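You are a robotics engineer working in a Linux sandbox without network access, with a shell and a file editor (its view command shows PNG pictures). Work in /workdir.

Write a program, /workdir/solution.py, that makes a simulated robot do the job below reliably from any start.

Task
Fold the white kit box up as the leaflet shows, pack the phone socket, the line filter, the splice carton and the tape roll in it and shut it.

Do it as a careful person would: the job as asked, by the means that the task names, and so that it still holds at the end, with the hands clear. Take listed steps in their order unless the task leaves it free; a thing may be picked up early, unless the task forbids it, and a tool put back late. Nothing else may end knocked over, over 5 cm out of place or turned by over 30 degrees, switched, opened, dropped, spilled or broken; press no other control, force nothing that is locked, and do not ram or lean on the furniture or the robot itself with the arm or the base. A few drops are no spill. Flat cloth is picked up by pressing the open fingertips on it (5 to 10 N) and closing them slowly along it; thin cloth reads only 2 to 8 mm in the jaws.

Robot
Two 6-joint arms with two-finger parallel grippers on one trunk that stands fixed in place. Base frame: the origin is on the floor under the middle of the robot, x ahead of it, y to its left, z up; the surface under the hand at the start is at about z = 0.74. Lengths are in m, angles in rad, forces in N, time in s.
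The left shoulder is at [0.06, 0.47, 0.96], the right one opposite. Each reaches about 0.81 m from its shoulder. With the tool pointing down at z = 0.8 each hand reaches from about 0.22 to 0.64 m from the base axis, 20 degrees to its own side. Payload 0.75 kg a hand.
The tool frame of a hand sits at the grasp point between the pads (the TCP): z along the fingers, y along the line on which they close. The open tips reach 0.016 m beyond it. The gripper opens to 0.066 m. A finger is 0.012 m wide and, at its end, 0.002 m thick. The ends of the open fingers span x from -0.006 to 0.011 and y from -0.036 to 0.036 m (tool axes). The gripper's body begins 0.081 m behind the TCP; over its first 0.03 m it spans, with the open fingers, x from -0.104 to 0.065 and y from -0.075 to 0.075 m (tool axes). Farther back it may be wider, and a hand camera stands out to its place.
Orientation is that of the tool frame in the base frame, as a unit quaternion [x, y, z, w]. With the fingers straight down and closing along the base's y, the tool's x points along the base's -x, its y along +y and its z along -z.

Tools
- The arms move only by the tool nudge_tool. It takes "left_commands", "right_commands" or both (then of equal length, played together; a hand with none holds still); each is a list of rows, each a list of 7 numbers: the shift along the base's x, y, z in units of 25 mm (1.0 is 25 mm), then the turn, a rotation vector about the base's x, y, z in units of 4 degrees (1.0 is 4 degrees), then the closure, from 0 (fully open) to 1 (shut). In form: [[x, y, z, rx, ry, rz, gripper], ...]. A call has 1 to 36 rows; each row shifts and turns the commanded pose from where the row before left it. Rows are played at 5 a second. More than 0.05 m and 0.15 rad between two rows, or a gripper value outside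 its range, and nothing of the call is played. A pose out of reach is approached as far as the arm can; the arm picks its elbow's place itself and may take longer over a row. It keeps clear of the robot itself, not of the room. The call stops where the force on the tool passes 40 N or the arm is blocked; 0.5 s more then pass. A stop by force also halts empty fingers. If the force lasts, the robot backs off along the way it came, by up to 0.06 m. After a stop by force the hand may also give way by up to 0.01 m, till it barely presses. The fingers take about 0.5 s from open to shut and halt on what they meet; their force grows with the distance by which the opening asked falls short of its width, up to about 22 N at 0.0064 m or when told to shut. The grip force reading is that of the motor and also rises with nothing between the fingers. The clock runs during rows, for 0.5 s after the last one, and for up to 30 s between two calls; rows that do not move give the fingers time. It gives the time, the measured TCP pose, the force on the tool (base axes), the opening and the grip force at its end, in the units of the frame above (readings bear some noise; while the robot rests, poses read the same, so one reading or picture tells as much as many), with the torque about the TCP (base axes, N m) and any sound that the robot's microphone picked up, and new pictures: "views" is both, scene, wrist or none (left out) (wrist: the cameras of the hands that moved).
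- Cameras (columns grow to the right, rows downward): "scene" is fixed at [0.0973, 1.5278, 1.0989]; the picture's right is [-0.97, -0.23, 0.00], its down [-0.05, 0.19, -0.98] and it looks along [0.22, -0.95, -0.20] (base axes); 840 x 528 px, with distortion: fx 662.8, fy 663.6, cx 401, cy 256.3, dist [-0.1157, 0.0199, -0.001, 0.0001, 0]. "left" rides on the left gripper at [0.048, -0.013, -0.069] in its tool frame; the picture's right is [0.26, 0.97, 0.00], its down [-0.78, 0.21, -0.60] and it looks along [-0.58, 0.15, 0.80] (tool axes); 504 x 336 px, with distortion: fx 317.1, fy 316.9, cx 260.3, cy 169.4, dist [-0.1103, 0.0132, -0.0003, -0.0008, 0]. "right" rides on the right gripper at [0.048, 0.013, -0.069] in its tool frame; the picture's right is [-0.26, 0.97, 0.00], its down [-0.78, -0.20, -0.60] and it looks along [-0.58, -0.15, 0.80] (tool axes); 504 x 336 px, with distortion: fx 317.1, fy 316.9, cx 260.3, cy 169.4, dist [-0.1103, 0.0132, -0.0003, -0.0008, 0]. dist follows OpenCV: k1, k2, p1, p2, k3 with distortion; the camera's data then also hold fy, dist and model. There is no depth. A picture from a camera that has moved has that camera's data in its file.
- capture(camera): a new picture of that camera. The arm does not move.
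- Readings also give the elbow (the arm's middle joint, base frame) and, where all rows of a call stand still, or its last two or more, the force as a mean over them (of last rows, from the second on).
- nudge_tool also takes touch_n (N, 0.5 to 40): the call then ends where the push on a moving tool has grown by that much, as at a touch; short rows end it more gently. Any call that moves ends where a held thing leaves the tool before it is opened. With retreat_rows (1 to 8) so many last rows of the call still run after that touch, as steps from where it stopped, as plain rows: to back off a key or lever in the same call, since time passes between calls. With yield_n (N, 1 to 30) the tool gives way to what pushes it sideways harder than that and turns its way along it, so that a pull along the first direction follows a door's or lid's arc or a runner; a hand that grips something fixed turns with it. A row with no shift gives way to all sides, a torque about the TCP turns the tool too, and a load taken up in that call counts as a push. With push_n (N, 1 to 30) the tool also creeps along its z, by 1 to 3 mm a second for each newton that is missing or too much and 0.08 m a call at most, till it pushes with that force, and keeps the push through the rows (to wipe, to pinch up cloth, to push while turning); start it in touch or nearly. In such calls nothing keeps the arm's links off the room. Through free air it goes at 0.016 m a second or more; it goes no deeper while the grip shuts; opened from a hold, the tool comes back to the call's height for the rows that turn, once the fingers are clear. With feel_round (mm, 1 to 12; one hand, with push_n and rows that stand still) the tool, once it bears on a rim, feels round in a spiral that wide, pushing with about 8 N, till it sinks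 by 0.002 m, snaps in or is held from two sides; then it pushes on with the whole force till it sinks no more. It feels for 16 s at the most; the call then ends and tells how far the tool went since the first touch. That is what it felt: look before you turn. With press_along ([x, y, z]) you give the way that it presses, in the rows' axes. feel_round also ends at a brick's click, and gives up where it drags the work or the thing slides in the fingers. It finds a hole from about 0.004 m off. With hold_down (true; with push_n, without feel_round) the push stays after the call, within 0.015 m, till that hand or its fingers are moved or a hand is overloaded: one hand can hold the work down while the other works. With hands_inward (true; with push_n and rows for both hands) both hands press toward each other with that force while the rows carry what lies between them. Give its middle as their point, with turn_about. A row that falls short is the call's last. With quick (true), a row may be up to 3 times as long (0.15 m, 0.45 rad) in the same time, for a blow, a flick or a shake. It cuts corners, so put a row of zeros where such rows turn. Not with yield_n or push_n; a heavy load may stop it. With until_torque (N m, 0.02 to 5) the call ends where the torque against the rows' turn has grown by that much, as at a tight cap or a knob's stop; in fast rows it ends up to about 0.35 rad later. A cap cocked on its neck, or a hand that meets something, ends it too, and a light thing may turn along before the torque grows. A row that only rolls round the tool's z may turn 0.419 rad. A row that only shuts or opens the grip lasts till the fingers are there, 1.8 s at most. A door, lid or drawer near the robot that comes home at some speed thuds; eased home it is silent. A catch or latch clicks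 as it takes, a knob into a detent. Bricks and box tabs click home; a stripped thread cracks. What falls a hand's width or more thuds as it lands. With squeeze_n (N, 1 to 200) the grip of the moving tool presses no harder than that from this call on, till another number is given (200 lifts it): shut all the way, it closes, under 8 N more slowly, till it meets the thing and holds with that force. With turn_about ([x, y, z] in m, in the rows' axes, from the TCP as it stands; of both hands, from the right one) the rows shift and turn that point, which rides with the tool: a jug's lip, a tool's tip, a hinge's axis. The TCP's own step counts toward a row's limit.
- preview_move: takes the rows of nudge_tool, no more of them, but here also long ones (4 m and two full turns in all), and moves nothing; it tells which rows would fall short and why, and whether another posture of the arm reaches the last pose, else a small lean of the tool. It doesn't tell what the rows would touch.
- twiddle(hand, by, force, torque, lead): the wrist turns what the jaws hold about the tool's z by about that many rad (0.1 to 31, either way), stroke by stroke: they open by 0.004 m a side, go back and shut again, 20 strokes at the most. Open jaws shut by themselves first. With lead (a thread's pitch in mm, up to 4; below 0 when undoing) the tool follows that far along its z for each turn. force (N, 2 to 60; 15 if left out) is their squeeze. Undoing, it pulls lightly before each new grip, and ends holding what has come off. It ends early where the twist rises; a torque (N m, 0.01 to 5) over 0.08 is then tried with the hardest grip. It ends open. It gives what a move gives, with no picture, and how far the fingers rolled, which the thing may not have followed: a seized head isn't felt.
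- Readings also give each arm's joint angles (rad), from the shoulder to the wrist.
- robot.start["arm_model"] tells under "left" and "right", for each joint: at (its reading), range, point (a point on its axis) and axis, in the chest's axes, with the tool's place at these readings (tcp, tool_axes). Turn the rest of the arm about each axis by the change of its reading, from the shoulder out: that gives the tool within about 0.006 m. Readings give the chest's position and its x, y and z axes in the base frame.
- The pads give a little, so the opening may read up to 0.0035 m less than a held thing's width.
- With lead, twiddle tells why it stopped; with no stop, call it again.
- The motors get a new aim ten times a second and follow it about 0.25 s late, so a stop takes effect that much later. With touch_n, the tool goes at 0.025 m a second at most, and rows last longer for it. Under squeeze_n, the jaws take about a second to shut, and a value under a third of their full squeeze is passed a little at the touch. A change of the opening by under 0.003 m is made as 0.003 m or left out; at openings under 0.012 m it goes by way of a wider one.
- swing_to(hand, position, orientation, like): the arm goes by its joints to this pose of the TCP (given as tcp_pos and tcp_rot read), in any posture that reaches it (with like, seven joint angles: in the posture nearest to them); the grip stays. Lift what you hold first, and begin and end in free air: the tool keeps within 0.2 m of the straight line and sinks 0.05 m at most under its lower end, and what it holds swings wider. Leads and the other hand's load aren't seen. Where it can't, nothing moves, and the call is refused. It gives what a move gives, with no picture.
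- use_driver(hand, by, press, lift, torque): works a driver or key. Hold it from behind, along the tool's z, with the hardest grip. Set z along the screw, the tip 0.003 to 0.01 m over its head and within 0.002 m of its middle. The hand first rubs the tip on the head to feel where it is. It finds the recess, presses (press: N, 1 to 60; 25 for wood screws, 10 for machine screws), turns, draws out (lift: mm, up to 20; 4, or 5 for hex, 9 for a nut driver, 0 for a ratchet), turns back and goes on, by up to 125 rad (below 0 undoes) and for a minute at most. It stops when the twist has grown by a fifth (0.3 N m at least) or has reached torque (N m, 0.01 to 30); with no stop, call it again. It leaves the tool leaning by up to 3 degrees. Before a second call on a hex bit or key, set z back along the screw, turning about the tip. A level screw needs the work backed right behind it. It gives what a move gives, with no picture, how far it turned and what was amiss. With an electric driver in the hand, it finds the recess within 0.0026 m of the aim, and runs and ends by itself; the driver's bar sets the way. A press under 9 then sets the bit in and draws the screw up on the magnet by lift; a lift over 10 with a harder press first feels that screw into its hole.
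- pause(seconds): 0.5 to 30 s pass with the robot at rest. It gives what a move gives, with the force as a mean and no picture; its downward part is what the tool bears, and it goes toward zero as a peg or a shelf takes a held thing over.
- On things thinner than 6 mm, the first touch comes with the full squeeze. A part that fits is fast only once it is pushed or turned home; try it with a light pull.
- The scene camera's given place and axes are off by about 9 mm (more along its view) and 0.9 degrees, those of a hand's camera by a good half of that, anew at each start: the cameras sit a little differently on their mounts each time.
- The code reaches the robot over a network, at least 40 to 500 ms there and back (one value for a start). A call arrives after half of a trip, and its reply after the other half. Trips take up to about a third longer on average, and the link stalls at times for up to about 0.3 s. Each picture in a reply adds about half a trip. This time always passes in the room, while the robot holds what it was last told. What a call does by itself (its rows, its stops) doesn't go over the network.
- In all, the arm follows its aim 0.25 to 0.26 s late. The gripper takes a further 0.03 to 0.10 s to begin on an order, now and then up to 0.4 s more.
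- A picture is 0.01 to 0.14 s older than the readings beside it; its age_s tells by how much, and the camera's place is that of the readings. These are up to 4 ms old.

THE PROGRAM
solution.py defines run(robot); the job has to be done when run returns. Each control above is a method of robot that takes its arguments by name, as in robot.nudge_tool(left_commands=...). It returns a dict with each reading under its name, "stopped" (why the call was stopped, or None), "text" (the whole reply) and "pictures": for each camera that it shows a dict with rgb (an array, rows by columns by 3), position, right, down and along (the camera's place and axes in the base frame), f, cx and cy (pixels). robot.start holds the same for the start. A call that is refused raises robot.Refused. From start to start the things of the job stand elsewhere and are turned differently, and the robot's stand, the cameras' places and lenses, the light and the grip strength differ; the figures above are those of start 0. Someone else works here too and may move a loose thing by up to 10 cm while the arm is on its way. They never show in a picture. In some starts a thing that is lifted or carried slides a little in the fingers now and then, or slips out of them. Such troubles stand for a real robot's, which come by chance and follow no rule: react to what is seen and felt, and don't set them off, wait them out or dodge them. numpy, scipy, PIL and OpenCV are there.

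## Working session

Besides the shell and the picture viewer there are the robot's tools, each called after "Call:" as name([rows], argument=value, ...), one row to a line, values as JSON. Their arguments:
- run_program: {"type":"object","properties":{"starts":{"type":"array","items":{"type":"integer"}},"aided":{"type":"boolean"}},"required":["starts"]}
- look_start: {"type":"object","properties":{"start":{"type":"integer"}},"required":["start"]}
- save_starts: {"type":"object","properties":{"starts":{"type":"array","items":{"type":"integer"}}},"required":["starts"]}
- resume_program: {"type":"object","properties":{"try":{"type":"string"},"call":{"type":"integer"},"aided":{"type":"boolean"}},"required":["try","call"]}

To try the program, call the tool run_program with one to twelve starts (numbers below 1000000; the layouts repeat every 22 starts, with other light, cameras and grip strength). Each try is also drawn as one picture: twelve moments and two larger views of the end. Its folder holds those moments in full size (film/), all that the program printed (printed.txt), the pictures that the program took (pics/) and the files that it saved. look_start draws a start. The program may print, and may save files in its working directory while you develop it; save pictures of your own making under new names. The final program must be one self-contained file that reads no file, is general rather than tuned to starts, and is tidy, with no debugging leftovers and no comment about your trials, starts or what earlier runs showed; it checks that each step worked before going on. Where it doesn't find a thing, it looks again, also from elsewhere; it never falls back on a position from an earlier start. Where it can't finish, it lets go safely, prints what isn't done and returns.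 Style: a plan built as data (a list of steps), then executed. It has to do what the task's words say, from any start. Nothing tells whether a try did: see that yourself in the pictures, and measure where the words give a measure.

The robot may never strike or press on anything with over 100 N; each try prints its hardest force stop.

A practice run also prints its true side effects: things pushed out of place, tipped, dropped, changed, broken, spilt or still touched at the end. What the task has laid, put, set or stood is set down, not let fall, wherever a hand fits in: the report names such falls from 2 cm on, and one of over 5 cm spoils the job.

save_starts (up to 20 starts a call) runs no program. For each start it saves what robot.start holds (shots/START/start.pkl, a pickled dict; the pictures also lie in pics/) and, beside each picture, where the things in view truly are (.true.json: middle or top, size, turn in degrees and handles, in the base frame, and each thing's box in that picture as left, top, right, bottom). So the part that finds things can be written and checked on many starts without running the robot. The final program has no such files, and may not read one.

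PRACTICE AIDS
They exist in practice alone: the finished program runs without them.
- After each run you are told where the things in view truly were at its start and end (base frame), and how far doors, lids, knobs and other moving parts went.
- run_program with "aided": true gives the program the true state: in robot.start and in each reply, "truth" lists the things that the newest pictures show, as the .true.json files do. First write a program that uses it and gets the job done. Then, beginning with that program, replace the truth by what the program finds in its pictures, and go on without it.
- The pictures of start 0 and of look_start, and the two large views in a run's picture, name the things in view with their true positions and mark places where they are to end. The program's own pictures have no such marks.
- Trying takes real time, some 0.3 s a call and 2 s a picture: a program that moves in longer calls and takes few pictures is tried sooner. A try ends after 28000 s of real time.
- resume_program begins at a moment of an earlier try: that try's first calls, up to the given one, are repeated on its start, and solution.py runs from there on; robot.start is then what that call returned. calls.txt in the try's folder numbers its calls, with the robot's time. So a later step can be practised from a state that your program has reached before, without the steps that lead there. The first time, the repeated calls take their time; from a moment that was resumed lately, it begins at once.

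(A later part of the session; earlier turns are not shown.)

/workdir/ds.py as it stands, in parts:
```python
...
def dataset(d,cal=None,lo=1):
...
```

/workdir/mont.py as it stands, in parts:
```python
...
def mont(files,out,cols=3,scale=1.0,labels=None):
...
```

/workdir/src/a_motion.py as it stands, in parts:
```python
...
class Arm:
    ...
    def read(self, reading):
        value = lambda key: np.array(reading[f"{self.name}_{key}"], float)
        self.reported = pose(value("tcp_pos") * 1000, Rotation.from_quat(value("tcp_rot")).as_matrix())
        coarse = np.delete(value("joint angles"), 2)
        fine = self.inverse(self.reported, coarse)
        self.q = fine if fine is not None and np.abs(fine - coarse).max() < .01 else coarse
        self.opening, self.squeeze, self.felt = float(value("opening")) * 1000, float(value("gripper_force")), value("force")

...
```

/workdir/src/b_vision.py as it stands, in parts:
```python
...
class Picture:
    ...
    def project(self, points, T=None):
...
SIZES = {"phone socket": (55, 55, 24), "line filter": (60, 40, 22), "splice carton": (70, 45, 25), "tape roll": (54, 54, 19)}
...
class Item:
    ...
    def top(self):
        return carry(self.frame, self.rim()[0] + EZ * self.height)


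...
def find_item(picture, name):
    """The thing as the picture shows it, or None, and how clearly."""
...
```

```bash
cd /workdir && cat src/c_setup.py src/d_strokes.py src/z_dev.py
```

```text
# ---------------------------------------------------------------- getting ready

def placed(tips, R):
    return pose(np.asarray(tips, float) - R @ TIP, R)


class Job:
    """The robot, its cameras and what is known of the box."""

    def __init__(self, robot):
        self.rig = Rig(robot)
        self.left, self.right = self.rig.left, self.rig.right
        self.cameras = {arm: Camera(self.rig, arm) for arm in (self.left, self.right)}
        self.box = None

    def parking(self, arm):
        return placed([300, 400 * arm.side, 1000], DOWN)

    def find_blank(self):
        """Look down from high up, and from other places if need be, till the blank's outline fits."""
        camera = self.cameras[self.left]
        self.rig.swing(self.right, self.parking(self.right))
        for k, (x, y, distance) in enumerate([(420, 230, 470), (420, 120, 430), (420, 350, 430), (470, 230, 400)]):
            T = camera.aim([x, y, CARD_TOP], distance, turn(EY, 12) @ turn(EZ, -15) @ DOWN)
            if k:
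                self.rig.travel(self.left, T)
            else:
                self.rig.swing(self.left, T)
            picture = camera.take()
            guesses = [search_box(picture, Box(x, y - 60, yaw), 204, 20, 12) for yaw in (-40, 0, 40, 80)]
            box = max(guesses, key=lambda guess: guess[1])[0]
            if camera.add_view(picture, box, 24):
                self.box = camera.adjust(box, True)
                return
        raise Trouble("the blank is not to be seen")

    def calibrate(self, hand, views):
        arm = self.rig.arms[hand]
        camera, sets_frame = self.cameras[arm], arm is self.left
        for q in camera.plan_views(self.box, views):
            self.rig.play({arm: arm.joint_path(q, OPEN, 840)}, views="wrist")
            if camera.add_view(camera.take(), self.box, 60 if len(camera.views) < 4 else 18):
                self.box = camera.adjust(self.box, sets_frame)
        if len(camera.views) < views / 2:
            raise Trouble(f"the {hand} camera saw the blank too seldom")
        camera.find_fingers()
        self.box = camera.adjust(self.box, sets_frame)
        self.rig.travel(arm, self.parking(arm))

    def inspect(self, arm, target, hands, panels=(), distance=270):
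        camera = self.cameras[arm]
        views = [camera.aim(target, distance, R) for R in hands if (R @ camera.mount[:3, 2])[2] < -.6]
        T = easiest(arm, [T for T in views if T[0, 3] > 285] or views, lambda T: [T])
        self.rig.travel(arm, T, OPEN, views="wrist")
        self.locate(camera.take(), panels)

    def locate(self, picture, panels):
        cheat(self)


# ---------------------------------------------------------------- creasing

# Where on its crease each panel is worked (box axes), and how far the panel reaches from there.
CREASES = {"left side": ((-91, 10), 51.9), "right side": ((91, 10), 51.9), "inner wall": ((0, -149), 53.1),
           "left lid wing": ((-87.5, 255), 45.1), "right lid wing": ((87.5, 255), 45.1), "lid flap": ((0, 328.7), 44.7)}
KEPT, ELASTIC = .587, 12.4    # a fold springs back to KEPT * (its largest angle - ELASTIC)


def rest_after(angle):
    return max(0, KEPT * (angle - ELASTIC))


class Crease:
    """Strokes of one hand that fold a panel up from the bench.

    The inner fingertip, the anchor, holds the card down beside the crease. The outer finger takes
    the panel's edge, and the hand rolls about the anchor.
    """
    variant = dict(s0=7, s1=5, n=20, h=3, stages=(23,))

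    def __init__(self, job, arm, name, top=45):
        self.job, self.rig, self.arm, self.name, self.top = job, job.rig, arm, name, top
        self.length, self.inset = CREASES[name][1], 10
        self.refer()

        def merit(way):
            self.sense, self.pitch = way
            poses = [self.pose(0, 60, 75)] + [self.pose(roll, 60) for roll in np.linspace(0, top, 7)]
            room = arm.room(poses)
            spin = abs(arm.joints_for(poses[0])[5] - arm.q[5]) if room > 0 else 0
            return min(room, .28) - .003 * (abs(self.pitch) + spin) - .005 * (self.pitch > 0)
        self.sense, self.pitch = max(((s, p) for s in (1, -1) for p in (0, -12, 12, -20, 20)), key=merit)
        self.press = np.interp(norm((self.hinge - arm.shoulder)[:2]), [250, 450], [11, 14])

    def refer(self):
        frame = self.job.box.frame
        self.hinge, self.outward = carry(frame, [*CREASES[self.name][0], 0]), frame[:3, :3] @ PANELS[self.name].outward

    def angle(self):
        angles = self.job.box.angles
        return angles[self.name] + angles["wall top"] * (self.name == "inner wall")

    def anchor_point(self, width):
        return TIP - [TIP_WIDTH / 2 * np.sign(self.pitch), self.sense * (width / 2 + TIP_THICKNESS), 0]

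    def pose(self, roll, width, up=0, out=0):
        c, s = cosd(roll), sind(roll)
        R = tool_axes(self.outward * s - EZ * c, self.sense * (self.outward * c + EZ * s)) @ turn(EY, self.pitch)
        anchor = self.hinge - self.outward * (self.inset + TIP_THICKNESS - out) + EZ * (up + .5)
        return pose(anchor - R @ self.anchor_point(width), R)

    def measured_inset(self):
        return (self.hinge - carry(self.arm.true_pose(), self.anchor_point(self.arm.opening))) @ self.outward - TIP_THICKNESS

    def gap(self, inset, angle, roll):
        """The opening at which the outer finger holds the panel at this angle, by its edge or with the tip."""
        depth = self.length * sind(angle - roll) - inset * sind(roll)
        by_edge = inset * cosd(roll) + self.length * cosd(angle - roll) + CARD / 2 * sind(angle - roll) - RECESS * max(depth, 0)
        return max(by_edge, (inset * sind(angle) + CARD) / sind(angle - roll)) if angle - roll > 80 else by_edge

    def move(self, *vias, **options):
        return self.rig.move(self.arm, *vias, **options)

    def inspect(self):
        """Look at the panel from the inner side."""
        self.refer()
        pitch, hands = self.pitch, []
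        for roll in (22, 8):
            for self.pitch in (pitch, 0, 14, -14, 26, -26):
                hands.append(self.pose(roll, OPEN)[:3, :3])
        self.pitch = pitch
        self.job.inspect(self.arm, self.hinge + self.outward * 10, hands, [self.name])

    def approach(self):
        self.refer()
        self.rig.travel(self.arm, self.pose(0, OPEN, 75), OPEN, squeeze_n=FULL_SQUEEZE)

    def seat(self, inset, roll, width, press, out=0):
        self.inset = inset
        self.move(Via(self.pose(roll, width, 4, out), width), Via(), squeeze_n=FULL_SQUEEZE)
        self.rig.settle(self.arm, 1.2)
        self.move(Via(self.pose(roll, width), rows=1), Via(force=-EZ * press, rows=2))

    def lift(self):
        """Take the panel by its edge and roll it up. Returns the angle at which it will rest."""
        rest, L, v = self.angle(), self.length, self.variant
        flat, reach = rest < 4, self.length * cosd(rest)
        seated = min(OPEN - reach - 3.2, 22)
        width, plant = seated + reach + 3, np.interp(rest, [0, 4, 10], [-1.4, -1, .3])
        force = lambda roll: -EZ * np.interp(roll, [15, 40], [v['n'], self.press]) - self.outward * v['h']
        self.seat(seated, plant, width, v['n'])
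        self.move(Via(self.pose(plant, width - 3), width - 10, force(0), 2), Via(rows=4), squeeze_n=5)
        self.sh('close')
        inset = np.clip(self.arm.opening - reach, 1, seated + 4)
        self.inset = np.clip(self.measured_inset(), seated - 3, seated + 1)
        angle_at = lambda roll: roll + np.degrees(np.arcsin(np.clip(sind(rest) + inset * sind(roll) / L, 0, 1)))
        rolls = np.r_[0, 1, 2.5, 4.5, 7, 10, 13, 16:self.top - 1:3.5, self.top] if flat else np.r_[2, 5:self.top - 1:4, self.top]
        slack = 0
        width_at = lambda roll: self.gap(inset, angle_at(roll), roll) + slack
        for stage in np.split(rolls, np.searchsorted(rolls, np.array(v['stages'] if flat else ()) + .1)):
            done = self.move(*[Via(self.pose(roll, width_at(roll)), width_at(roll) - 8, force(roll), 1) for roll in stage],
                             squeeze_n=v['s0'] if flat and stage[-1] < 25 else v['s1'], may_stop=True)
            error = self.arm.opening - width_at(stage[-1])
            self.sh(f'roll {stage[-1]} e{error:.1f}')
            slack += error
            if not done or self.arm.squeeze < 1.5:
                break
        self.release()

    def release(self):
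        """Ease the anchor, let the panel spring back and rise clear of it."""
        T, width = self.arm.true_pose(), self.arm.opening
        aside = T[:3, 1] * self.sense * (OPEN - width) / 2
        self.move(Via(force=-EZ * 6, rows=1), Via(pose(aside / 2) @ T, width + 1, rows=1), Via(pose(aside) @ T, (width + OPEN) / 2, rows=1),
                  Via(pose(aside + EZ * 3) @ T, OPEN, EZ * 0, 1), pose(aside + EZ * 15 + self.outward * 8) @ T, self.pose(0, OPEN, 70), squeeze_n=FULL_SQUEEZE)
        self.sh('back')

    def fold(self, goal):
        """Push a panel that stands well up past the upright. The further in the anchor fits, the further it goes."""
        rest = self.angle()
        inset = min(OPEN - self.gap(0, rest, 0) - 7, self.length)
        goal = min(goal, np.interp(inset, [15, 30, 42], [128, 140, 175]))
        assist = np.degrees(np.arcsin(np.clip((sind(44) - sind(rest)) * self.length / inset, sind(2), sind(24))))
        freed = assist + np.degrees(np.arcsin(min(1, sind(rest) + inset * sind(assist) / self.length)))
        roll_at = lambda angle: np.clip(angle - 78, np.interp(angle, [rest, freed, freed + 30], [2, assist, 2]), self.top)
        width_at = lambda angle: self.gap(inset, angle, roll_at(angle))
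        angles = [rest]
        for angle in np.arange(rest, goal, .25):
            if width_at(angles[-1]) - width_at(angle) > 2.9 or abs(roll_at(angle) - roll_at(angles[-1])) > 3.9:
                angles.append(angle)
        force = lambda angle: -EZ * np.interp(roll_at(angle), [20, 45], [20, 17]) - self.outward * 2
        at = lambda angle: self.pose(roll_at(angle), width_at(angle))
        self.seat(inset, 2, width_at(rest) + 7, 20)
        rising = [Via(at(a), width_at(a), force(a), 1) for a in angles + [goal]]
        upright = np.searchsorted(angles, 85)
        done = self.move(Via(at(rest), width_at(rest), force(rest), 3), *rising[1:upright], squeeze_n=8, may_stop=True)
        if not done or self.arm.opening > self.arm.width + 16:
            self.sh(f'STUCK i{inset:.0f} w{self.arm.width:.0f}')
            return self.release()
        if not self.move(*rising[upright:], Via(), squeeze_n=FULL_SQUEEZE, may_stop=True):
            return self.release()
        self.sh(f'over {goal:.0f} i{inset:.0f} w{self.arm.width:.0f}')
        back = [goal] + [a for a in angles[::-2] if a > 80]
        self.move(*[Via(at(a), width_at(late), -EZ * 10, 1) for late, a in zip(back, back[1:])], Via(rows=1))
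        width = min(self.gap(inset, rest_after(goal), 2) + 14, OPEN)
        self.move(Via(self.pose(2, width), width - 4, -EZ * 6, 3), Via(self.pose(2, width, 4), width, EZ * 0, 1), self.pose(0, width, 70))
        self.sh('up')

    def sh(self, tag):
        show(self.job, f'  {tag} d{self.measured_inset():.1f}', self.arm, only=self.name)


import os, pickle, time, traceback
OUT = open('out.txt', 'w')
_m = re.search(r'(\d+)_start(\d+)', os.getcwd())
RUN, START = (int(_m[1]), int(_m[2])) if _m else (0, int(os.environ.get('START', 14)))
def say(*a): print(*a, file=OUT, flush=True)
def r1(v, n=1): return np.round(np.asarray(v, float), n).tolist()
AB = {'left side':'LS','right side':'RS','left front ear':'LFE','right front ear':'RFE','left back ear':'LBE','right back ear':'RBE','front wall':'FW','wall top':'WT','inner wall':'IW','back wall':'BW','lid':'LID','left lid wing':'LW','right lid wing':'RW','lid flap':'FL'}
class Log:
    def __init__(s, robot):
        s.r = robot; s.start = robot.start; s.Refused = robot.Refused; s.log = [('start', {}, dict(robot.start, pictures=dict(robot.start.get('pictures', {}))))]; s.truth = {}; s.take(robot.start)
    def take(s, r):
        if 'truth' in r: s.truth = {t['name'].replace('white kit box ', '').replace('white kit box', 'box'): t for t in r['truth']}
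    def __getattr__(s, n):
        f = getattr(s.r, n)
        def g(**k):
            r = f(**k); s.log.append((n, k, dict(r, pictures=dict(r.get('pictures') or {})))); s.take(r)
            if n == 'nudge_tool':
                x = [l for l in r['text'].split('\n') if l and not l.startswith(('left_', 'right_', 'time', 'chest', 'left joints', 'right joints', 'stops so', 'picture')) and '.png' not in l]
                if x: say('   !', len(s.log) - 1, ' '.join(x)[:150])
            return r
        return g
def true_box(job):
    th = job.rig.robot.truth
    if 'box' not in th: return None
    if 'back wall' not in th and 'lid' in th:
        p = (np.array(th['lid']['pivot']) - th['box']['centre']) * 1000; p = turn(EZ, -th['box']['yaw']) @ p; th['back wall'] = dict(now=np.degrees(np.arctan2(p[2], p[1] - 94.6)), pivot=None)
    if 'lid' not in th and 'lid flap' in th:
        p = (np.array(th['lid flap']['pivot']) - th['box']['centre']) * 1000; p = turn(EZ, -th['box']['yaw']) @ p - EY * 94.6; lid = np.degrees(np.arccos(np.clip((p[1:] @ p[1:] - 52.1 ** 2 - 182 ** 2) / (2 * 52.1 * 182), -1, 1))) * (norm(p[1:]) < 230)
        th['lid'] = dict(now=lid, pivot=None); th.setdefault('back wall', dict(now=np.degrees(np.arctan2(p[2], p[1]) - np.arctan2(182 * sind(lid), 52.1 + 182 * cosd(lid))), pivot=None))
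    b = th['box']; flat = lambda *n: all(k in th and abs(th[k]['now']) < 2 for k in n)
    ref = {'left side': (-91, 0), 'right side': (91, 0), 'front wall': (0, -94.5), 'back wall': (0, 94.6)}
    if flat('front wall'): ref['wall top'] = (0, -146.6)
    if flat('back wall'): ref['lid'] = (0, 146.7)
    a = np.array([(0, 0)] + [v for k, v in ref.items() if k in th and th[k]['pivot'] is not None]); c = np.array([b['centre'][:2]] + [th[k]['pivot'][:2] for k in ref if k in th and th[k]['pivot'] is not None]) * 1000
    yaw = np.degrees(np.angle((((c - c.mean(0)) @ [1, 1j]) * ((a - a.mean(0)) @ [1, -1j])).sum())) if len(a) > 2 else b['yaw']
    return Box(*(c.mean(0) - turn(EZ, yaw)[:2, :2] @ a.mean(0)), yaw, {k: th[k]['now'] if k in th and k != 'floor' else job.box.angles[k] for k in PANELS})
SNAP = {}; STATES = {}
def reload_state(job, run, call):
    arms, box, job.rig.clicks = pickle.loads(pickle.load(open(f'/workdir/runs/{run:03d}_start{START}/states.pkl', 'rb'))[call]); job.box = Box(**box)
    for n, d in arms.items(): vars(job.rig.arms[n]).update(d)
def show(job, tag, *arms, only=None):
    for k, cam in SNAP.items():
        if tag.strip().startswith(k): job.rig.robot.capture(camera=cam)
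    STATES[len(job.rig.robot.log) - 1] = pickle.dumps(({n: {k: getattr(a, k) for k in ('command', 'aim', 'width', 'force', 'drift', 'bias', 'adrift')} for n, a in job.rig.arms.items()}, vars(job.box), job.rig.clicks))
    th = job.rig.robot.truth; t = f"{tag} c{len(job.rig.robot.log)-1} t{job.rig.reply['time_s']:.0f}"; B = inv(job.box.frame)
    for a in arms: t += f" {a.name[0]}{'' if only else str([round(v) for v in carry(B @ a.true_pose(), TIP)]).replace(' ', '')} w{a.opening:.1f} g{a.squeeze:.0f} F{norm(a.felt):.0f}"
    b = true_box(job)
    if b and hasattr(job, 'D'):
        E = B @ job.D @ b.frame; t += f" | {E[0,3]:.1f},{E[1,3]:.1f},{heading(E):.1f}" + (f" z{th['box']['centre'][2]*1000-741:.0f} tilt{th['box']['tilt']}" if th['box']['tilt'] > 1 else '')
    say(t, ' '.join(f"{v}{th[k]['now']:.0f}" for k, v in AB.items() if k in th and (abs(th[k]['now']) > 1.5 if not only else k == only or only == 'inner wall' and k in ('wall top', 'front wall'))))
def cheat(job):
    if os.environ.get('FAKE'): return
    b = true_box(job)
    if b is None: return say('box unseen')
    E = job.D @ b.frame; job.box = Box(E[0, 3], E[1, 3], heading(E), b.angles)
def start(robot, run, park=True):
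    if not os.environ.get('FAKE') and not {'left', 'right'} <= set(robot.start.get('pictures') or {}):
        robot.start['pictures'] = pickle.load(open(f'/workdir/shots/{START % 22}/start.pkl', 'rb'))['pictures']
    job = Job(robot)
    if os.environ.get('FAKE'): job.box = Box(**vars(robot.r.box)); job.D = np.eye(4); job.cameras[job.left].hidden = job.cameras[job.right].hidden = np.zeros((336, 504), np.uint8); job.cameras[job.left].tints = job.cameras[job.right].tints = (.96, .55)
    else: restore(job, f'/workdir/runs/{run:03d}_start{START}/cal.pkl')
    if park:
        job.rig.swing(job.right, job.parking(job.right)); job.rig.swing(job.left, job.parking(job.left)); robot.capture(camera='scene')
    return job
def fresh_cal(robot):
    job = Job(robot); job.find_blank()
    for h, n in (('left', 13), ('right', 8)):
        job.calibrate(h, n); c = job.cameras[job.rig.arms[h]]; say(h, len(c.views), r1(c.misfits, 0))
    b = true_box(job); job.D = job.box.frame @ inv(b.frame); keep(job, 'cal.pkl'); robot.capture(camera='scene'); return job
def keep(job, name):
    pickle.dump(dict(box=vars(job.box), D=getattr(job, 'D', None), cams={a.name: (c.values, c.mount, c.tints, c.hidden) for a, c in job.cameras.items()}), open(name, 'wb'))
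def restore(job, name):
    d = pickle.load(open(name, 'rb')); job.box = Box(**d['box'])
    if d['D'] is not None: job.D = d['D']
    for a, c in job.cameras.items():
        v, c.mount, c.tints, c.hidden = d['cams'][a.name]; c.adopt(v)
def run(robot):
    L = Log(robot); t = time.time()
    try: main(L)
    except Exception: say(traceback.format_exc()[-900:])
    finally: pickle.dump(STATES, open('states.pkl', 'wb')); pickle.dump(L.log, open('log.pkl', 'wb')); say('real', round(time.time() - t), 'sim', L.log[-1][2].get('time_s'))
```

```bash
cd /workdir && cat src/e_fold.py && cat src/x8.py src/x9.py
```

```text
# ---------------------------------------------------------------- folding

def leaning(closing, roll=0, pitch=0):
    """Axes of a tool that points down and closes along this direction, rolled about x and then pitched about y."""
    closing = unit(closing)
    return tool_axes(closing * sind(roll) - EZ * cosd(roll), closing * cosd(roll) + EZ * sind(roll)) @ turn(EY, pitch)


def flipped(R):
    """The same grasp with the fingers changed over."""
    return R * [-1, -1, 1]


def easiest(arm, ways, poses_of):
    """Of several ways to make a stroke, the one that leaves the arm most room. Earlier ones are preferred."""
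    def merit(numbered):
        poses = poses_of(numbered[1])
        room = arm.room(poses)
        spin = abs(arm.joints_for(poses[0])[5]) if room > 0 else 0
        return min(room, .28) - .004 * numbered[0] - .01 * spin
    return max(enumerate(ways), key=merit)[1]


def slide_box(job, arm, grip, closing, goal):
    """Pinch a standing wall at this point (box axes) and slide the box to its goal."""
    rig, box = job.rig, job.box
    middle = EY * 85
    start, end = carry(box.frame, middle), carry(goal.frame, middle)

    def frame_at(t):
        R = turn(EZ, box.yaw + (goal.yaw - box.yaw) * t)
        return pose(start + (end - start) * t - R @ middle, R)
    hands = [f(leaning(closing, 0, pitch)) for pitch in (0, 12, -12, 24, -24) for f in (np.array, flipped)]
    hold = placed(grip, easiest(arm, hands, lambda R: [frame_at(t) @ placed(grip, R) for t in (0, .5, 1)]))
    rig.travel(arm, pose(EZ * 70) @ box.frame @ hold, 60, squeeze_n=FULL_SQUEEZE)
    rig.move(arm, box.frame @ hold, Via())
    rig.move(arm, Via(width=0, rows=4), Via(rows=2))
    show(job, '  pinched', arm)
    rig.move(arm, *[pose(EZ * 2) @ frame_at(t) @ hold for t in np.linspace(0, 1, 6)], goal.frame @ hold, Via(), step=12, spin=.05)
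    rig.settle(arm)
    job.box = goal
    rig.move(arm, Via(width=56, rows=4), pose(EZ * 70) @ goal.frame @ hold)
    show(job, '  slid', arm)


def pitched(arm, lean):
    """Box axes of a tool that closes across the box and leans toward its arm's own side, its camera below."""
    return leaning(arm.side * EX, 0, -lean)


def corner(point, R, side):
    """The pose that puts the fingertips' lower (1) or upper (-1) corners at this point."""
    return placed(np.asarray(point, float) - R[:, 0] * side * TIP_WIDTH / 2, R)


def press_on(job, arm, point, lean, force, width=40):
    """Hold the box down with both fingertips."""
    rig, T = job.rig, job.box.frame @ corner(point, pitched(arm, lean), 1)
    rig.travel(arm, pose(EZ * (100 - point[2])) @ T, width, squeeze_n=FULL_SQUEEZE)
    rig.move(arm, pose(EZ * 4) @ T, Via())
    rig.settle(arm)
    rig.move(arm, Via(T, rows=1), Via(force=-EZ * force, rows=3))
    show(job, '  held', arm)


def back_side(job, arm, side):
    """Hold the floor down so near a side wall that one finger keeps the wall from tipping inward."""
    wall_top = 91 + 52 * cosd(min(job.box.angles[f"{side} side"] + 1, 86))
    press_on(job, arm, [(46 - wall_top) * SIDE[side], 55, .5], 35, 16)


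def let_up(job, arm, height=100):
    T = arm.true_pose(arm.aim)
    job.rig.move(arm, Via(force=EZ * 0, rows=2), pose(EZ * height) @ T)


def fold_ear(job, arm, side, end):
    """One finger sweeps the ear round; then the jaws press it against its side wall, so that it stays in."""
    rig, frame = job.rig, job.box.frame
    s, e, height = SIDE[side] * -1, (1 if end == "back" else -1), 30
    slant = height / np.tan(np.radians(job.box.angles[f"{side} side"]))

    def at(R, inward, beyond, width, up=0):
        tips = [s * (91 + slant - inward + width / 2), e * (92.1 + beyond), height + up]
        return Via(frame @ placed(tips, R), width)
    splay = 30 * np.tan(np.radians(max(0, -job.box.angles[f"{side} {end} ear"])))
    sweep = [(-24 - splay, 26, 8), (8, 32, 40), (26, 22, 52), (36, 2, 52), (36, -16, 52), (30, -28, 46)]
    ways = [(22, 8), (32, 8), (40, 8), (42, 12), (48, 16)]
    hand = lambda lean, roll: leaning(arm.side * EX, roll * s * arm.side, -lean)
    lean, roll = easiest(arm, ways, lambda way: [at(hand(*way), *point).pose for point in sweep])
    R, gap = hand(lean, roll), 7 + .35 * roll
    rig.travel(arm, at(R, *sweep[0], 60).pose, 8, squeeze_n=FULL_SQUEEZE)
    rig.move(arm, at(R, *sweep[0]), Via())
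    rig.move(arm, *[at(R, *point) for point in sweep[1:]], step=9)
    show(job, f'  swept {lean} {roll}', arm)
    if end == "back":
        rig.move(arm, at(R, slant + gap - 2, -28, gap)._replace(rows=6), Via(rows=2))
        show(job, '  pressed', arm)
        rig.move(arm, at(R, *sweep[-1])._replace(rows=4))
    rig.move(arm, at(R, 36, -10, 52), at(R, 36, 22, 52), at(R, 36, 22, 52, 60), step=14)
    show(job, f'{side} {end} ear', arm)


def across_front(job, arm, x, path):
    """Waypoints in front of the box from (roll, opening, y, z of the outer fingertip), with the hand turned as suits the arm."""
    def vias(way):
        result = []
        for roll, width, y, z in path:
            R = leaning(EY, roll, way[0] * np.interp(roll, [10, 42], [1, 0]))
            tips = np.array([x, y, z]) + R[:, 1] * width / 2
            result.append(Via(job.box.frame @ placed(tips, flipped(R) if way[1] else R), width))
        return result
    ways = [(pitch, flip) for pitch in (0, -12, -20, -28) for flip in (False, True)]
    way = easiest(arm, ways, lambda way: [via.pose for via in vias(way)])
    say('  way', way, round(arm.room([via.pose for via in vias(way)]), 2))
    return vias(way)


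def scoop(job, arm, path):
    """Slide a finger under the inner wall's raised edge, then follow this path there and back."""
    rig = job.rig
    above, before, *stroke = across_front(job, arm, 0, [(36, 34, -213, 70), (36, 34, -213, 4.4), (36, 34, -213, 2.4),
                                                        (36, 34, -192, 2.4), (36, 34, -183, 11), *path, (36, 60, -215, 50)])
    rig.travel(arm, above.pose, above.width, squeeze_n=FULL_SQUEEZE)
    rig.move(arm, before, Via())
    rig.settle(arm)
    rig.move(arm, *stroke[:3], step=6)
    rig.move(arm, *stroke[3:-3], Via(), step=9)
    show(job, '  over', arm)
    rig.move(arm, *stroke[-3:])
    show(job, 'scooped', arm)


def scoop_front(job, arm):
    scoop(job, arm, [(36, 50, -165, 24), (36, 62, -145, 48), (36, 66, -123, 62), (36, 66, -145, 50), (36, 66, -185, 46)])


def crease_inner_wall(job, arm):
    scoop(job, arm, [(40, 42, -172, 24), (44, 44, -155, 32), (46, 44, -138, 32), (48, 44, -127, 26), (44, 50, -160, 34), (40, 60, -200, 42)])


def roll_front(job, arm):
    """The outer finger raises the front wall and backs it; the inner one takes the inner wall over the ears."""
    rig = job.rig
    stages = dict(
        above=[(45, 66, -205, 45)],
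        under=[(45, 66, -175, 12), (45, 66, -158, 3.5), (45, 66, -138, 3.5), (45, 66, -132, 12)],
        rise=[(46, 66, -128, 27), (52, 66, -119, 36), (58, 66, -106, 39)],
        upright=[(60, 66, -92, 41)],
        narrow=[(60, 46, -92, 41)],
        level=[(40, 45, -93, 41), (26, 41, -94, 40), (12, 35, -95.5, 40)],
        ease=[(30, 42, -96, 40), (58, 48, -96, 40), (58, 66, -97, 40), (58, 66, -105, 39)],
        down=[(10, 33, -96, 33), (8, 26, -96, 24), (4, 23, -96, 13), (0, 22, -97, 7)],
        home=[(0, 4, -94.5, 7)],
        loose=[(0, 16, -100, 8), (0, 16, -100, 28)],
        off=[(0, 30, -107, 30), (0, 30, -107, 85)])
    vias = iter(across_front(job, arm, -10, sum(stages.values(), [])))
    stages = {name: [next(vias) for _ in path] for name, path in stages.items()}
    rig.travel(arm, stages["above"][0].pose, OPEN, squeeze_n=FULL_SQUEEZE)
    def go(*names):
        for name in names:
            rig.move(arm, *stages[name], Via(), step=7, spin=.07)
            show(job, f'  roll {name}', arm)
    go('under', 'rise')
    go('upright', 'narrow', 'level', 'ease', 'upright', 'narrow', 'level', 'down')
    click_tabs(job, arm, stages['home'][0].pose)
    rig.move(arm, Via(force=EZ * 0, rows=2), Via(width=30, rows=2), *stages['off'], squeeze_n=FULL_SQUEEZE)


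def drag_held(job, arm, goal):
    """Slide the box by the wall that this hand pinches."""
    hold = inv(job.box.frame) @ arm.true_pose(arm.aim)
    job.rig.move(arm, pose(EZ * 1.5) @ job.box.frame @ hold, pose(EZ * 1.5) @ goal.frame @ hold, goal.frame @ hold, Via(), step=12)
    job.rig.settle(arm)
    job.box = goal
    job.rig.move(arm, Via(force=-EZ * 12, rows=2))


def lift_lid(job, arm):
    """Pinch a wing and take the lid up till the back wall stands."""
    rig, box = job.rig, job.box

    def at(wall, lid, up=0):
        T = box.but(angles={"back wall": wall, "lid": lid}).placements()["lid"]
        lean = np.interp(wall + lid, [0, 20, 100], [8, 8, -48])
        return placed(carry(T, [-87.5, 212, 26 + up]), box.frame[:3, :3] @ pitched(arm, lean))
    rig.travel(arm, at(0, 0, 70), 40, squeeze_n=FULL_SQUEEZE)
    rig.move(arm, at(0, 0), Via(), Via(width=0, rows=4), Via(rows=2))
    rising = [at(wall, np.interp(wall, [0, 20, 90], [0, 10, 16])) for wall in range(14, 85, 10)]
    rig.move(arm, *rising, Via(), step=14)
    show(job, '  lifted', arm)
    rig.move(arm, *rising[::-1][:-1], at(24, 0), Via(), Via(width=40, rows=3), at(24, 0, 65))
    show(job, 'lid lifted', arm)


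def on_outside(box, panel, along, lid, flap=0):
    """A point on the lid's or the flap's outer face (box axes) when the back wall stands, and the face's inward normal."""
    T = inv(box.frame) @ box.but(angles={"back wall": 90, "lid": lid, "lid flap": flap}).placements()[panel]
    return carry(T, [0, PANELS[panel].hinge + along, -CARD]), T[:3, 2]


def shut_lid(job, arm, helper):
    """One hand raises the lid, lowers it with one finger and backs the box with the other. The helper tucks the flap in."""
    rig, box, R = job.rig, job.box, pitched(helper, 45)
    rest = box.angles["back wall"] + .78 * box.angles["lid"]
    arc = lambda radius, angle: ([0, 94.6 + radius * cosd(angle), radius * sind(angle)], 48, 4)
    on_lid = lambda along, lid, roll, width: (on_outside(box, "lid", along, lid)[0], roll, width)

    def hooked(lid):
        point = on_outside(box, "lid", 62, lid)[0]
        return point, np.degrees(np.arctan2(point[2] - 43, 96.2 - point[1])), np.hypot(point[2] - 43, 96.2 - point[1]) - 1

    def behind(way, point, roll, width):
        hand = leaning(-EY, roll, way[0])
        tips = np.array(point) - hand[:, 1] * (width / 2 + 1) + EZ * abs(sind(way[0])) * TIP_WIDTH / 2
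        return Via(box.frame @ placed(tips, flipped(hand) if way[1] else hand), min(width, OPEN))

    def on_flap(along, lid, flap):
        point, normal = on_outside(box, "lid flap", along, lid, flap)
        return box.frame @ corner(point, R, np.clip(10 * R[:, 0] @ normal, -1, 1))
    raising = [arc(300, rest + 12), arc(275, rest - 8), arc(215, rest - 7),
               *[arc(np.interp(a, [20, 84], [208, 188]), a) for a in np.linspace(rest, 85, 8)], ([0, 104, 88], 48, 10), ([0, 96, 60], 48, 20)]
    lowering = [on_lid(8, 4, 48, 24), on_lid(24, 17, 48, 40), on_lid(28, 32, 46, 54), on_lid(34, 46, 44, 64), on_lid(48, 54, 42, 66), hooked(61), hooked(70)]
    ways = [(pitch, flip) for pitch in (0, 12, -12, 20, -20) for flip in (False, True)]
    way = easiest(arm, ways, lambda way: [behind(way, *point).pose for point in raising + lowering + [hooked(92)]])
    say('  way', way, round(arm.room([behind(way, *point).pose for point in raising + lowering + [hooked(92)]]), 2))
    backing = lambda dy, dz=0: box.frame @ corner([0, -96.1 + dy, 38 + dz], R, -1)
    rig.travel(helper, backing(-25, 60), 56, squeeze_n=FULL_SQUEEZE)
    rig.move(helper, backing(-15), backing(0), Via())
    rig.travel(arm, behind(way, *raising[0]).pose, 4, squeeze_n=FULL_SQUEEZE)
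    rig.move(arm, *[behind(way, *point) for point in raising[1:-2]])
    show(job, '  lid up', arm, helper)
    rig.move(arm, *[behind(way, *point) for point in raising[-2:]], step=14)
    show(job, '  back up', arm, helper)
    rig.move(arm, *[behind(way, *point) for point in lowering[:4]], step=7)
    show(job, '  lid 46', arm, helper)
    rig.move(arm, *[behind(way, *point) for point in lowering[4:]], Via(), step=7)
    rig.settle(arm)
    show(job, '  lid 70', arm, helper)
    inward = box.frame[:3, 1] * 2
    rig.move(helper, backing(-38, 10), backing(-40, 70), on_flap(31, 70, 42), on_flap(31, 70, 55))
    pushing = helper.path([Via(on_flap(30, 70, angle), force=inward, rows=2) for angle in (70, 85, 100, 115)] + [Via(rows=2)])
    rig.play({helper: pushing, arm: arm.path([Via(force=-inward, rows=4)])})
    show(job, '  lid tucked', arm, helper)
    rig.play({arm: arm.path([behind(way, *hooked(81))._replace(rows=6), Via(rows=2)]), helper: helper.path([Via(on_flap(24, 78, 110), rows=6)])})
    show(job, '  lid 80', arm, helper)
    T = helper.true_pose(helper.aim)
    rig.play({helper: helper.path([Via(pose([0, -15, 6]) @ T, force=EZ * 0, rows=2), pose([0, -80, 60]) @ T]), arm: arm.path([Via(force=EZ * 0, rows=2)])})
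    show(job, '  left', arm)
    rig.move(arm, behind(way, *hooked(91))._replace(rows=5), Via(force=-EZ * 4, rows=2), Via(rows=3))
    show(job, '  pressed', arm)
    T = arm.true_pose(arm.aim)
    rig.move(arm, Via(pose([0, 6, 5]) @ T, force=EZ * 0, rows=2), pose([0, 12, 120]) @ T)
V=[dict(s0=7,s1=6,n=20,h=2,stages=(23,)),dict(s0=6,s1=5,n=21,h=0,stages=())]
FAKE=os.environ.get('FAKE')
def look(job):
    job.rig.robot.capture(camera='scene'); cheat(job)
def fk(job,**k):
    if FAKE: job.box.angles.update({n:k[a] for n,a in AB.items() if a in k})
def home(job,tol=22,Y=165):
    for i in range(2):
        cheat(job); b=job.box
        if abs(b.yaw)<5 and -tol<b.x-385<14 and abs(b.y-Y)<tol: break
        slide_box(job,job.left,[-94,0,18],EX,Box(390,Y,0,b.angles))
def crease(job,name,goal,over,top=45):
    if name!='left side': home(job)
    cheat(job); c=Crease(job,job.left,name,top); say('#',name,c.sense,c.pitch,round(c.press)); k=START//2; sh=c.sh
    c.sh=lambda tag: None if tag in('close','back') else sh(tag)
    for i in range(9):
        c.inspect(); a=c.angle()
        if a>=goal: break
        if name!='left side' and job.box.x<355: home(job)
        c.approach(); c.variant=V[(k+i)%2]; OUT.write(f'v{(k+i)%2}')
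        try: c.lift() if a<37 else c.fold(over)
        except Trouble as e: say('T',str(e)[:60]); c.release()
        if FAKE: job.box.angles[name]=min(goal,[40,68,90][int(a>=24)+int(a>=60)])
def creases(job):
    crease(job,'left side',62,146); home(job)
    crease(job,'right side',72,146); crease(job,'left side',72,146)
    for n in('left lid wing','right lid wing','lid flap'): crease(job,n,85,174)
    crease(job,'inner wall',7,0,36)
    home(job,12)
    job.rig.travel(job.left,job.parking(job.left)); look(job); show(job,'CREASED')
def front(job):
    L,R=job.left,job.right
    for s in('right','left'):
        if job.box.angles[s+' front ear']>60: continue
        back_side(job,L,s); look(job); fold_ear(job,R,s,'front'); look(job)
        if not FAKE and job.box.angles[s+' front ear']<55: raise Trouble('ear')
        if s=='left': scoop_front(job,R)
        let_up(job,L)
    look(job); show(job,'EARS')
    press_on(job,L,[0,-106,.5],50,18,8); look(job); crease_inner_wall(job,R); let_up(job,L); look(job)
    press_on(job,L,[0,55,.5],35,16); look(job); show(job,'INNER')
    roll_front(job,R); fk(job,FW=90,IW=90,WT=90,LS=90,RS=90,LFE=90,RFE=90); look(job)
    if not FAKE and job.box.angles['inner wall']+job.box.angles['wall top']<165: raise Trouble('roll')
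    let_up(job,L); look(job); show(job,'FRONT')
def back(job):
    L,R=job.left,job.right
    press_on(job,R,[0,-92.3,53],45,12,56)
    for s in('right','left'): fold_ear(job,L,s,'back'); look(job)
    show(job,'BEARS'); lift_lid(job,L); fk(job,BW=28,LID=0); job.rig.travel(L,job.parking(L)); look(job)
    let_up(job,R,60); look(job); slide_box(job,R,[0,-92,30],EY,Box(390,30,0,job.box.angles)); look(job); show(job,'BACK')
def shut(job):
    L,R=job.left,job.right
    shut_lid(job,L,R); look(job); show(job,'SHUT')
    job.rig.robot.pause(seconds=5); look(job); show(job,'later')
def click_tabs(job,arm,T):
    rig=job.rig
    def sh(t):
        th=rig.robot.truth; show(job,t,arm,only='none'); say('     ',[th[k]['now'] for k in('front wall','wall top','inner wall') if k in th],rig.clicks)
    def mv(t,*v,**k):
        if rig.clicks: return
        rig.move(arm,*v,**k); sh(t)
    mv('slow8',Via(T,0,rows=6),Via(rows=6),squeeze_n=7.9)
    mv('press',Via(force=-EZ*12,rows=2),Via(rows=3))
    mv('full',Via(force=EZ*0,rows=1),Via(rows=4),squeeze_n=FULL_SQUEEZE)
    mv('w12',Via(width=12,rows=2),Via(rows=2))
    mv('slow8',Via(width=0,rows=3),Via(rows=5),squeeze_n=6)
    mv('press',Via(force=-EZ*12,rows=2),Via(rows=3))
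    mv('w12',Via(width=12,force=EZ*0,rows=2),Via(pose(EZ*36)@T),squeeze_n=FULL_SQUEEZE)
    mv('high',Via(width=0,rows=3),Via(rows=2))
    mv('press',Via(force=-EZ*14,rows=2),Via(rows=3))
    mv('press+',Via(force=-EZ*24,rows=2),Via(rows=3))
def main(robot):
    SNAP.update({'lid':'scene','back up':'scene','pressed':'scene'})
    job=start(robot,33,park=False); L,R=job.left,job.right; rig=job.rig
    if FAKE: job.box=Box(390,30,0); rig.swing(R,job.parking(R)); rig.swing(L,job.parking(L)); fk(job,BW=20)
    else: reload_state(job,55,30)
    shut(job); robot.pause(seconds=30); look(job); show(job,'30s')
def click_tabs(job,arm,T): job.rig.move(arm,T)
def main(robot):
    job=start(robot,33,park=False); L,R=job.left,job.right; rig=job.rig
    global show; show=lambda *a,**k:None
    for X,Y in((390,130),(390,150),(390,170),(375,150),(375,170),(375,190)):
        job.box=Box(X,Y,0).but(angles={'left side':82,'right side':82}); rig.swing(R,job.parking(R)); rig.swing(L,job.parking(L)); say('==',X,Y)
        for n,f in dict(e1=lambda:fold_ear(job,R,'right','front'),e2=lambda:fold_ear(job,R,'left','front'),sc=lambda:scoop_front(job,R),iw=lambda:crease_inner_wall(job,R),roll=lambda:roll_front(job,R)).items():
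            Q=[]; row=R.row; R.row=lambda q,*a:(Q.append(q),row(q,*a))[1]
            try: f(); say(n,'min q2',round(min(q[2] for q in Q)-.3,2))
            except Trouble as e: say(n,e)
            R.row=row
```

```bash
cd /workdir && cat fake.py ds.py an30.py an31.py lay.py rp.py mont.py; ls runs | tail -30; ls shots/0 shots/0/* | head -30
```

```text
# kinematic dry run with a crude renderer: python3 fake.py START [x y yaw]   (runs solution.py in /tmp)
import sys,os,pickle,gc
os.environ['START']=sys.argv[1]; os.environ['FAKE']='1'; os.chdir('/tmp'); exec(compile(open('/workdir/solution.py').read(),'/workdir/solution.py','exec'))
class Fake:
    Refused=type('Refused',(Exception,),{})
    def __init__(s):
        s.d=pickle.load(open(f'/workdir/shots/{START%22}/start.pkl','rb')); s.arm={h:Arm(h,s.d) for h in SIDE}; s.q={h:a.q for h,a in s.arm.items()}; s.T={h:a.forward(a.q) for h,a in s.arm.items()}
        s.shot=s.d.pop('pictures'); s.mount={h:Picture(s.shot[h],s.arm[h]).mount for h in SIDE}; s.t=0; s.S={h:200 for h in SIDE}; s.job=None
        import json; t=json.load(open(f'/workdir/shots/{START%22}/pics/000_scene.true.json')); t=t['things'] if isinstance(t,dict) else t
        b=[x for x in t if x['name']=='white kit box'][0]; s.box=Box(b['centre'][0]*1000,b['centre'][1]*1000,b['yaw']); s.start=s.rep(SIDE)
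    def world(s):
        s.job=s.job or next((o for o in gc.get_objects() if isinstance(o,Job)),None)
        return s.job.box if s.job and s.job.box and s.job.cameras[s.job.left].hidden is not None else s.box
    def pic(s,h):
        M=s.job.rig.arms[h].true_pose(s.q[h]) if s.job and s.job.cameras[s.job.rig.arms[h]].hidden is not None else s.arm[h].forward(s.q[h]); C=s.arm[h].forward(s.q[h])@s.mount[h]
        d=dict(s.shot[h],position=C[:3,3]/1000,right=C[:3,0],down=C[:3,1],along=C[:3,2]); p=Picture(d,s.arm[h]); im=np.zeros((336*2,504*2,3),np.uint8); im[:]=(200,155,110)
        T=s.job.cameras[s.job.rig.arms[h]].pose_at(s.q[h]) if s.job and s.job.cameras[s.job.rig.arms[h]].hidden is not None else C
        def poly(P,c,T):
            P=np.concatenate([np.linspace(a,b,12) for a,b in zip(P,np.roll(P,-1,0))]); cv2.fillPoly(im,[np.int32(np.clip(p.project(P,T)*2+.5,-3e3,3e3)*8)],c,cv2.LINE_8,3)
        for n,U in s.world().placements().items(): poly(carry(U,np.c_[PANELS[n].outline,np.zeros(len(PANELS[n].outline))]),(200,198,192),T)
        for k in(1,-1): poly((np.array([(16.07,19.76,-25),(8.11,2.16,15.26),(8.11,0,15.26),(-1.64,0,15.26),(-16.43,4.04,-25)])+EY*33)*[1,k,1],(30,30,30),s.mount[h])
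        d['rgb']=np.uint8(cv2.resize(im,(504,336),interpolation=cv2.INTER_AREA)+np.random.normal(0,1.5,(336,504,3))); return d
    def rep(s,pics=()):
        d=dict(s.d,text='',stopped=None,time_s=s.t)
        for h in SIDE: T=s.arm[h].forward(s.q[h]); d[h+'_tcp_pos']=T[:3,3]/1000; d[h+'_tcp_rot']=Rotation.from_matrix(T[:3,:3]).as_quat(); d[h+'_joint angles']=np.insert(s.q[h],2,0)
        d['pictures']={h:s.pic(h) for h in pics}; b=s.world(); P=b.placements()
        d['truth']=[dict(name='white kit box',centre=[b.x/1000,b.y/1000,.741],yaw=b.yaw,tilt=0)]+[dict(name='white kit box '+n,now=b.angles[n],pivot=carry(P[p.parent],np.abs(p.outward)*p.hinge)/1000) for n,p in PANELS.items() if p.parent]
        return d
    def preview_move(s,**k): return dict(text="")
    def pause(s,seconds): s.t+=seconds; return s.rep()
    def capture(s,camera): return dict(pictures={camera:s.pic(camera)} if camera in SIDE else {})
    def swing_to(s,hand,position,orientation,like): s.q[hand]=np.delete(like,2); s.T[hand]=s.arm[hand].forward(s.q[hand]); s.t+=2; return s.rep()
    def nudge_tool(s,**k):
        moved=[h for h in SIDE if h+'_commands' in k]
        for h in moved:
            a=s.arm[h]; Q=[s.q[h]]; s.S[h]=k.get('squeeze_n',s.S[h]); mine=s.job.rig.arms[h] if s.job else None
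            for r in k[h+'_commands']:
                r=np.array(r); T=s.T[h]; s.T[h]=pose(T[:3,3]+r[:3]*25,expr(np.radians(r[3:6]*4))@T[:3,:3]); q=a.inverse(s.T[h],Q[-1]); assert q is not None,'out of reach'; Q.append(q)
                s.d[h+'_opening']=min(.066,0.066*(1-r[6])+.008*(s.S[h]<100)); s.d[h+'_gripper_force']=min(s.S[h],22)
            s.q[h]=mine.aim.copy() if mine else Q[-1]; Q=np.array(Q); v=np.abs(np.diff(Q,axis=0)).max(); m=np.abs(Q[:,4]).min()
            if v>.3 or m<.15 or k.get('quick'): say(f'   ~ {h} n{len(Q)-1} maxstep {v:.2f} min q4 {m:.2f} end {r1(Q[-1],2)}',k.get('quick',''))
        s.t+=.2*len(k[moved[0]+'_commands'])+.8
        return s.rep(moved if k.get('views') else ())
run(Fake()); print(''.join(l[:170].rstrip()+'\n' for l in open('out.txt')))
# dataset of wrist pictures with truth from runs' logs
import pickle,glob,os,sys
os.chdir('/tmp'); exec(''.join(open(f).read() for f in sorted(glob.glob('/workdir/src/[a-m]_*.py')))+open('/workdir/src/z_dev.py').read()); os.chdir('/workdir')
def dataset(d,cal=None,lo=1):
    L=pickle.load(open(d+'/log.pkl','rb')); s=int(d.split('start')[1]); st=dict(L[0][2])
    if not {'left','right'}<=set(st['pictures']): st['pictures']=pickle.load(open(f'/workdir/shots/{s%22}/start.pkl','rb'))['pictures']
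    class R: start=st; truth={}
    job=Job(R); restore(job,cal or (d+'/cal.pkl' if os.path.exists(d+'/cal.pkl') else f'runs/033_start{s}/cal.pkl'))
    for i,(n,k,r) in enumerate(L):
        if 'left_tcp_pos' in r: job.rig.note(dict(r))
        if 'truth' in r:
            Log.take(R,r)
            try: cheat(job)
            except Exception as e: pass
        for h,p in (r.get('pictures') or {}).items():
            if h!='scene' and i>=lo:
                job.rig.reply=dict(pictures={h:p}); yield i,job,job.cameras[job.rig.arms[h]].take(),job.box,dict(R.truth)
def draw(p,b,T=None):
    im=np.ascontiguousarray(p.rgb[...,::-1]).copy(); im[p.hidden>0,2]=120; e=box_edges(p,b,T,cuts=True)
    for q,o in zip(e.pixels,e.outline):
        if np.abs(q).max()<1e4: cv2.circle(im,tuple(map(int,np.round(q))),1,(0,200,0) if o else (255,0,0),-1)
    return im
from mont import mont
exec(open('ds.py').read())
rng=np.random.default_rng(0); W=['left side','right side','left lid wing','right lid wing','lid flap','inner wall']
for d in sys.argv[1:]:
  for i,job,p,b,th in dataset(d):
    look=p.pose[:3,3]+p.pose[:3,2]*270; l=carry(inv(b.frame),look); n=min(W,key=lambda n:norm(l[:2]-CREASES[n][0]))
    g=b.but(*rng.uniform(-1,1,3)*[10,10,2.5],{k:v+rng.normal()*1.5 if abs(v)>3 else 0 for k,v in b.angles.items()}); g.angles[n]=max(0,b.angles[n]-20)
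    t=time.time(); f,sh,sp=locate_box(p,g,{n:(-4,104)},15); c=lambda B:carry(B.frame,[*CREASES[n][0],0]); e=c(f)-c(b)
    print(d[-2:],i,AB[n],f'{b.angles[n]:.0f} err {f.angles[n]-b.angles[n]:.1f} | {e[0]:.1f} {e[1]:.1f} {f.yaw-b.yaw:.2f} | share {sh:.2f} sp {sp:.2f} t{time.time()-t:.1f}', f"WT{b.angles['wall top']:.0f} FW{b.angles['front wall']:.0f}" if n=='inner wall' else '')
exec(open('ds.py').read())
res={n:[] for n in SIZES}; bad=[]
for d in sys.argv[1:]:
  import json; s=int(d.split('start')[1]); T={}
  for f in glob.glob(f'shots/{s%22}/pics/*.true.json'):
        t=json.load(open(f)); t=t['things'] if isinstance(t,dict) else t; T.update({x['name']:x for x in t})
  for i,job,p,b,th in dataset(d):
    for n in SIZES:
        t=time.time(); it,sc=find_item(p,n); c=carry(job.D,np.array(T[n]['centre'])*1000); ti=Item(n,c[0],c[1],T[n]['yaw']+heading(job.D)); px=p.project(ti.top()); vis=(p.shows(px)&(sample(p.fingers,px)==0)).mean()
        if it is None:
            if vis>.7: res[n].append(f'MISS{i}/v{vis:.1f}')
            continue
        e=np.hypot(it.x-c[0],it.y-c[1]); per=90 if n=='phone socket' else 180; ey=0 if it.round else (it.yaw-ti.yaw+per/2)%per-per/2
        if e<12: res[n].append(f'{sc:.2f}/v{vis:.1f}/e{e:.0f},{ey:.0f}')
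        elif sc>.3 or vis>.7: res[n].append(f'FALSE{s}:{i}:{sc:.2f}/v{vis:.1f}@{it.x:.0f},{it.y:.0f}')
for n in res: print(n,' '.join(res[n]))
import json,pickle,glob
exec(open('src/a_motion.py').read()+open('src/b_vision.py').read())
from mont import mont
ims=[]
for s in range(22):
    d=pickle.load(open(f'shots/{s}/start.pkl','rb')); T={}
    for f in glob.glob(f'shots/{s}/pics/*.true.json'):
        t=json.load(open(f)); t=t['things'] if isinstance(t,dict) else t
        T.update({x['name']:x for x in t})
    p=Picture(d['pictures']['scene'],Arm('left',d))
    k=4.; ys=np.arange(800,-450,-k); xs=np.arange(950,50,-k); G=np.stack([*np.meshgrid(xs,ys,indexing='ij'),np.full((len(xs),len(ys)),740.)],-1)
    px=p.project(G); im=cv2.remap(p.rgb[...,::-1].copy(),px.astype(np.float32),None,cv2.INTER_LINEAR)
    P=lambda q:np.int32(np.c_[(800-q[:,1])/k,(950-q[:,0])/k])
    b=T['white kit box']; B=Box(b['centre'][0]*1000,b['centre'][1]*1000,b['yaw'])
    for n,U in B.placements().items(): cv2.polylines(im,[P(carry(U,np.c_[PANELS[n].outline,np.zeros(len(PANELS[n].outline))]))],True,(255,0,0),1)
    for n in('phone socket','line filter','splice carton','tape roll'):
        if n in T: cv2.circle(im,tuple(map(int,P(np.array([T[n]['centre']])*1000)[0])),8,(0,255,0),1)
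    for y in(470,-470): cv2.circle(im,tuple(map(int,P(np.array([[60,y]]))[0])),150,(0,0,255),1)
    ims.append(im)
mont(ims,'v/a.png',5,1,list(range(22)))
# replay a run's log through the current solution.py (must be the same code): exec'd by analysis scripts
import sys,pickle,os
def replay(d,hook,src='/workdir/solution.py'):
    log=pickle.load(open(d+'/log.pkl','rb')); os.environ['START']=d.split('start')[1]; os.chdir('/tmp'); G={}; exec(compile(open(src).read(),src,'exec'),G)
    class R:
        start=log[0][2]; Refused=type('Refused',(Exception,),{}); i=0
        def __getattr__(s,n):
            def f(**k):
                s.i+=1; assert log[s.i][0]==n,(s.i,n,log[s.i][0]); return dict(log[s.i][2])
            return f
    hook(G); G['run'](R()); os.chdir('/workdir')
import sys,cv2,numpy as np
def mont(files,out,cols=3,scale=1.0,labels=None):
    ims=[cv2.imread(f) if isinstance(f,str) else f for f in files]
    h,w=ims[0].shape[:2]
    w2,h2=int(w*scale),int(h*scale)
    rows=(len(ims)+cols-1)//cols
    M=np.zeros((rows*h2,cols*w2,3),np.uint8)
    for i,im in enumerate(ims):
        im=cv2.resize(im,(w2,h2),interpolation=cv2.INTER_AREA if scale<1 else cv2.INTER_CUBIC)
        l=labels[i] if labels else (files[i].split('/')[-1] if isinstance(files[i],str) else str(i))
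        cv2.putText(im,str(l),(4,14),cv2.FONT_HERSHEY_SIMPLEX,0.45,(0,255,255),1)
        M[i//cols*h2:(i//cols+1)*h2,i%cols*w2:(i%cols+1)*w2]=im
    cv2.imwrite(out,M)
if __name__=='__main__':
    mont(sys.argv[4:],sys.argv[1],int(sys.argv[2]),float(sys.argv[3]))
035_start6
036_start14
036_start4
036_start6
037_start14
037_start4
037_start9
038_start14
038_start4
038_start9
039_start14
040_start14
040_start9
041_start14
042_start14
043_start14
044_start14
045_start14
046_start14
047_start14
048_start14
049_start14
050_start14
051_start14
052_start14
053_start14
054_start14
055_start14
056_start14
057_start14
shots/0/start.pkl

shots/0:
pics
start.pkl

shots/0/pics:
000_left.json
000_left.png
000_left.true.json
000_right.json
000_right.png
000_right.true.json
000_scene.json
000_scene.png
000_scene.true.json
```

```bash
cd /workdir && python3 an31.py runs/033_start4 && cat > an32.py <<'E'
exec(open('ds.py').read())
ims=[];lab=[]
for i,job,p,b,th in dataset('runs/033_start4'):
    im=np.ascontiguousarray(p.rgb[...,::-1]).copy(); k=0
    for n in SIZES:
        it,sc=find_item(p,n)
        if it is not None and sc>.1:
            k+=1
            q=p.project(it.top())
            for u in q: cv2.circle(im,tuple(map(int,u)),1,(0,255,0),-1)
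            cv2.putText(im,f'{n[:6]} {sc:.2f}',tuple(map(int,q.mean(0))),0,.4,(255,0,0),1)
    ims.append(im);lab.append(i)
mont(ims[-9:],'v/a.png',3,1,lab[-9:])
E
python3 an32.py
```

```text
phone socket 0.91/v1.0/e3,-0 0.49/v0.5/e2,-2 0.66/v0.7/e2,-1 FALSE4:23:0.15/v1.0@543,751
line filter 0.33/v0.4/e5,1 0.66/v1.0/e2,-0 0.78/v1.0/e2,-0 0.67/v0.9/e2,0 0.42/v0.5/e2,-1 FALSE4:22:0.37/v0.4@693,921 FALSE4:23:0.37/v0.6@701,948 0.57/v0.9/e1,-0
splice carton 0.44/v1.0/e10,1 FALSE4:13:0.43/v1.0@454,-126 FALSE4:14:0.32/v0.0@220,234 FALSE4:15:0.42/v0.6@443,-69 FALSE4:18:0.37/v0.6@442,-131 FALSE4:20:0.37/v0.7@412,-142 FALSE4:21:0.35/v1.0@441,-130 0.69/v0.8/e0,-0
tape roll 0.74/v1.0/e2,0 FALSE4:15:0.12/v0.7@552,-94 FALSE4:21:0.15/v1.0@524,-125
```

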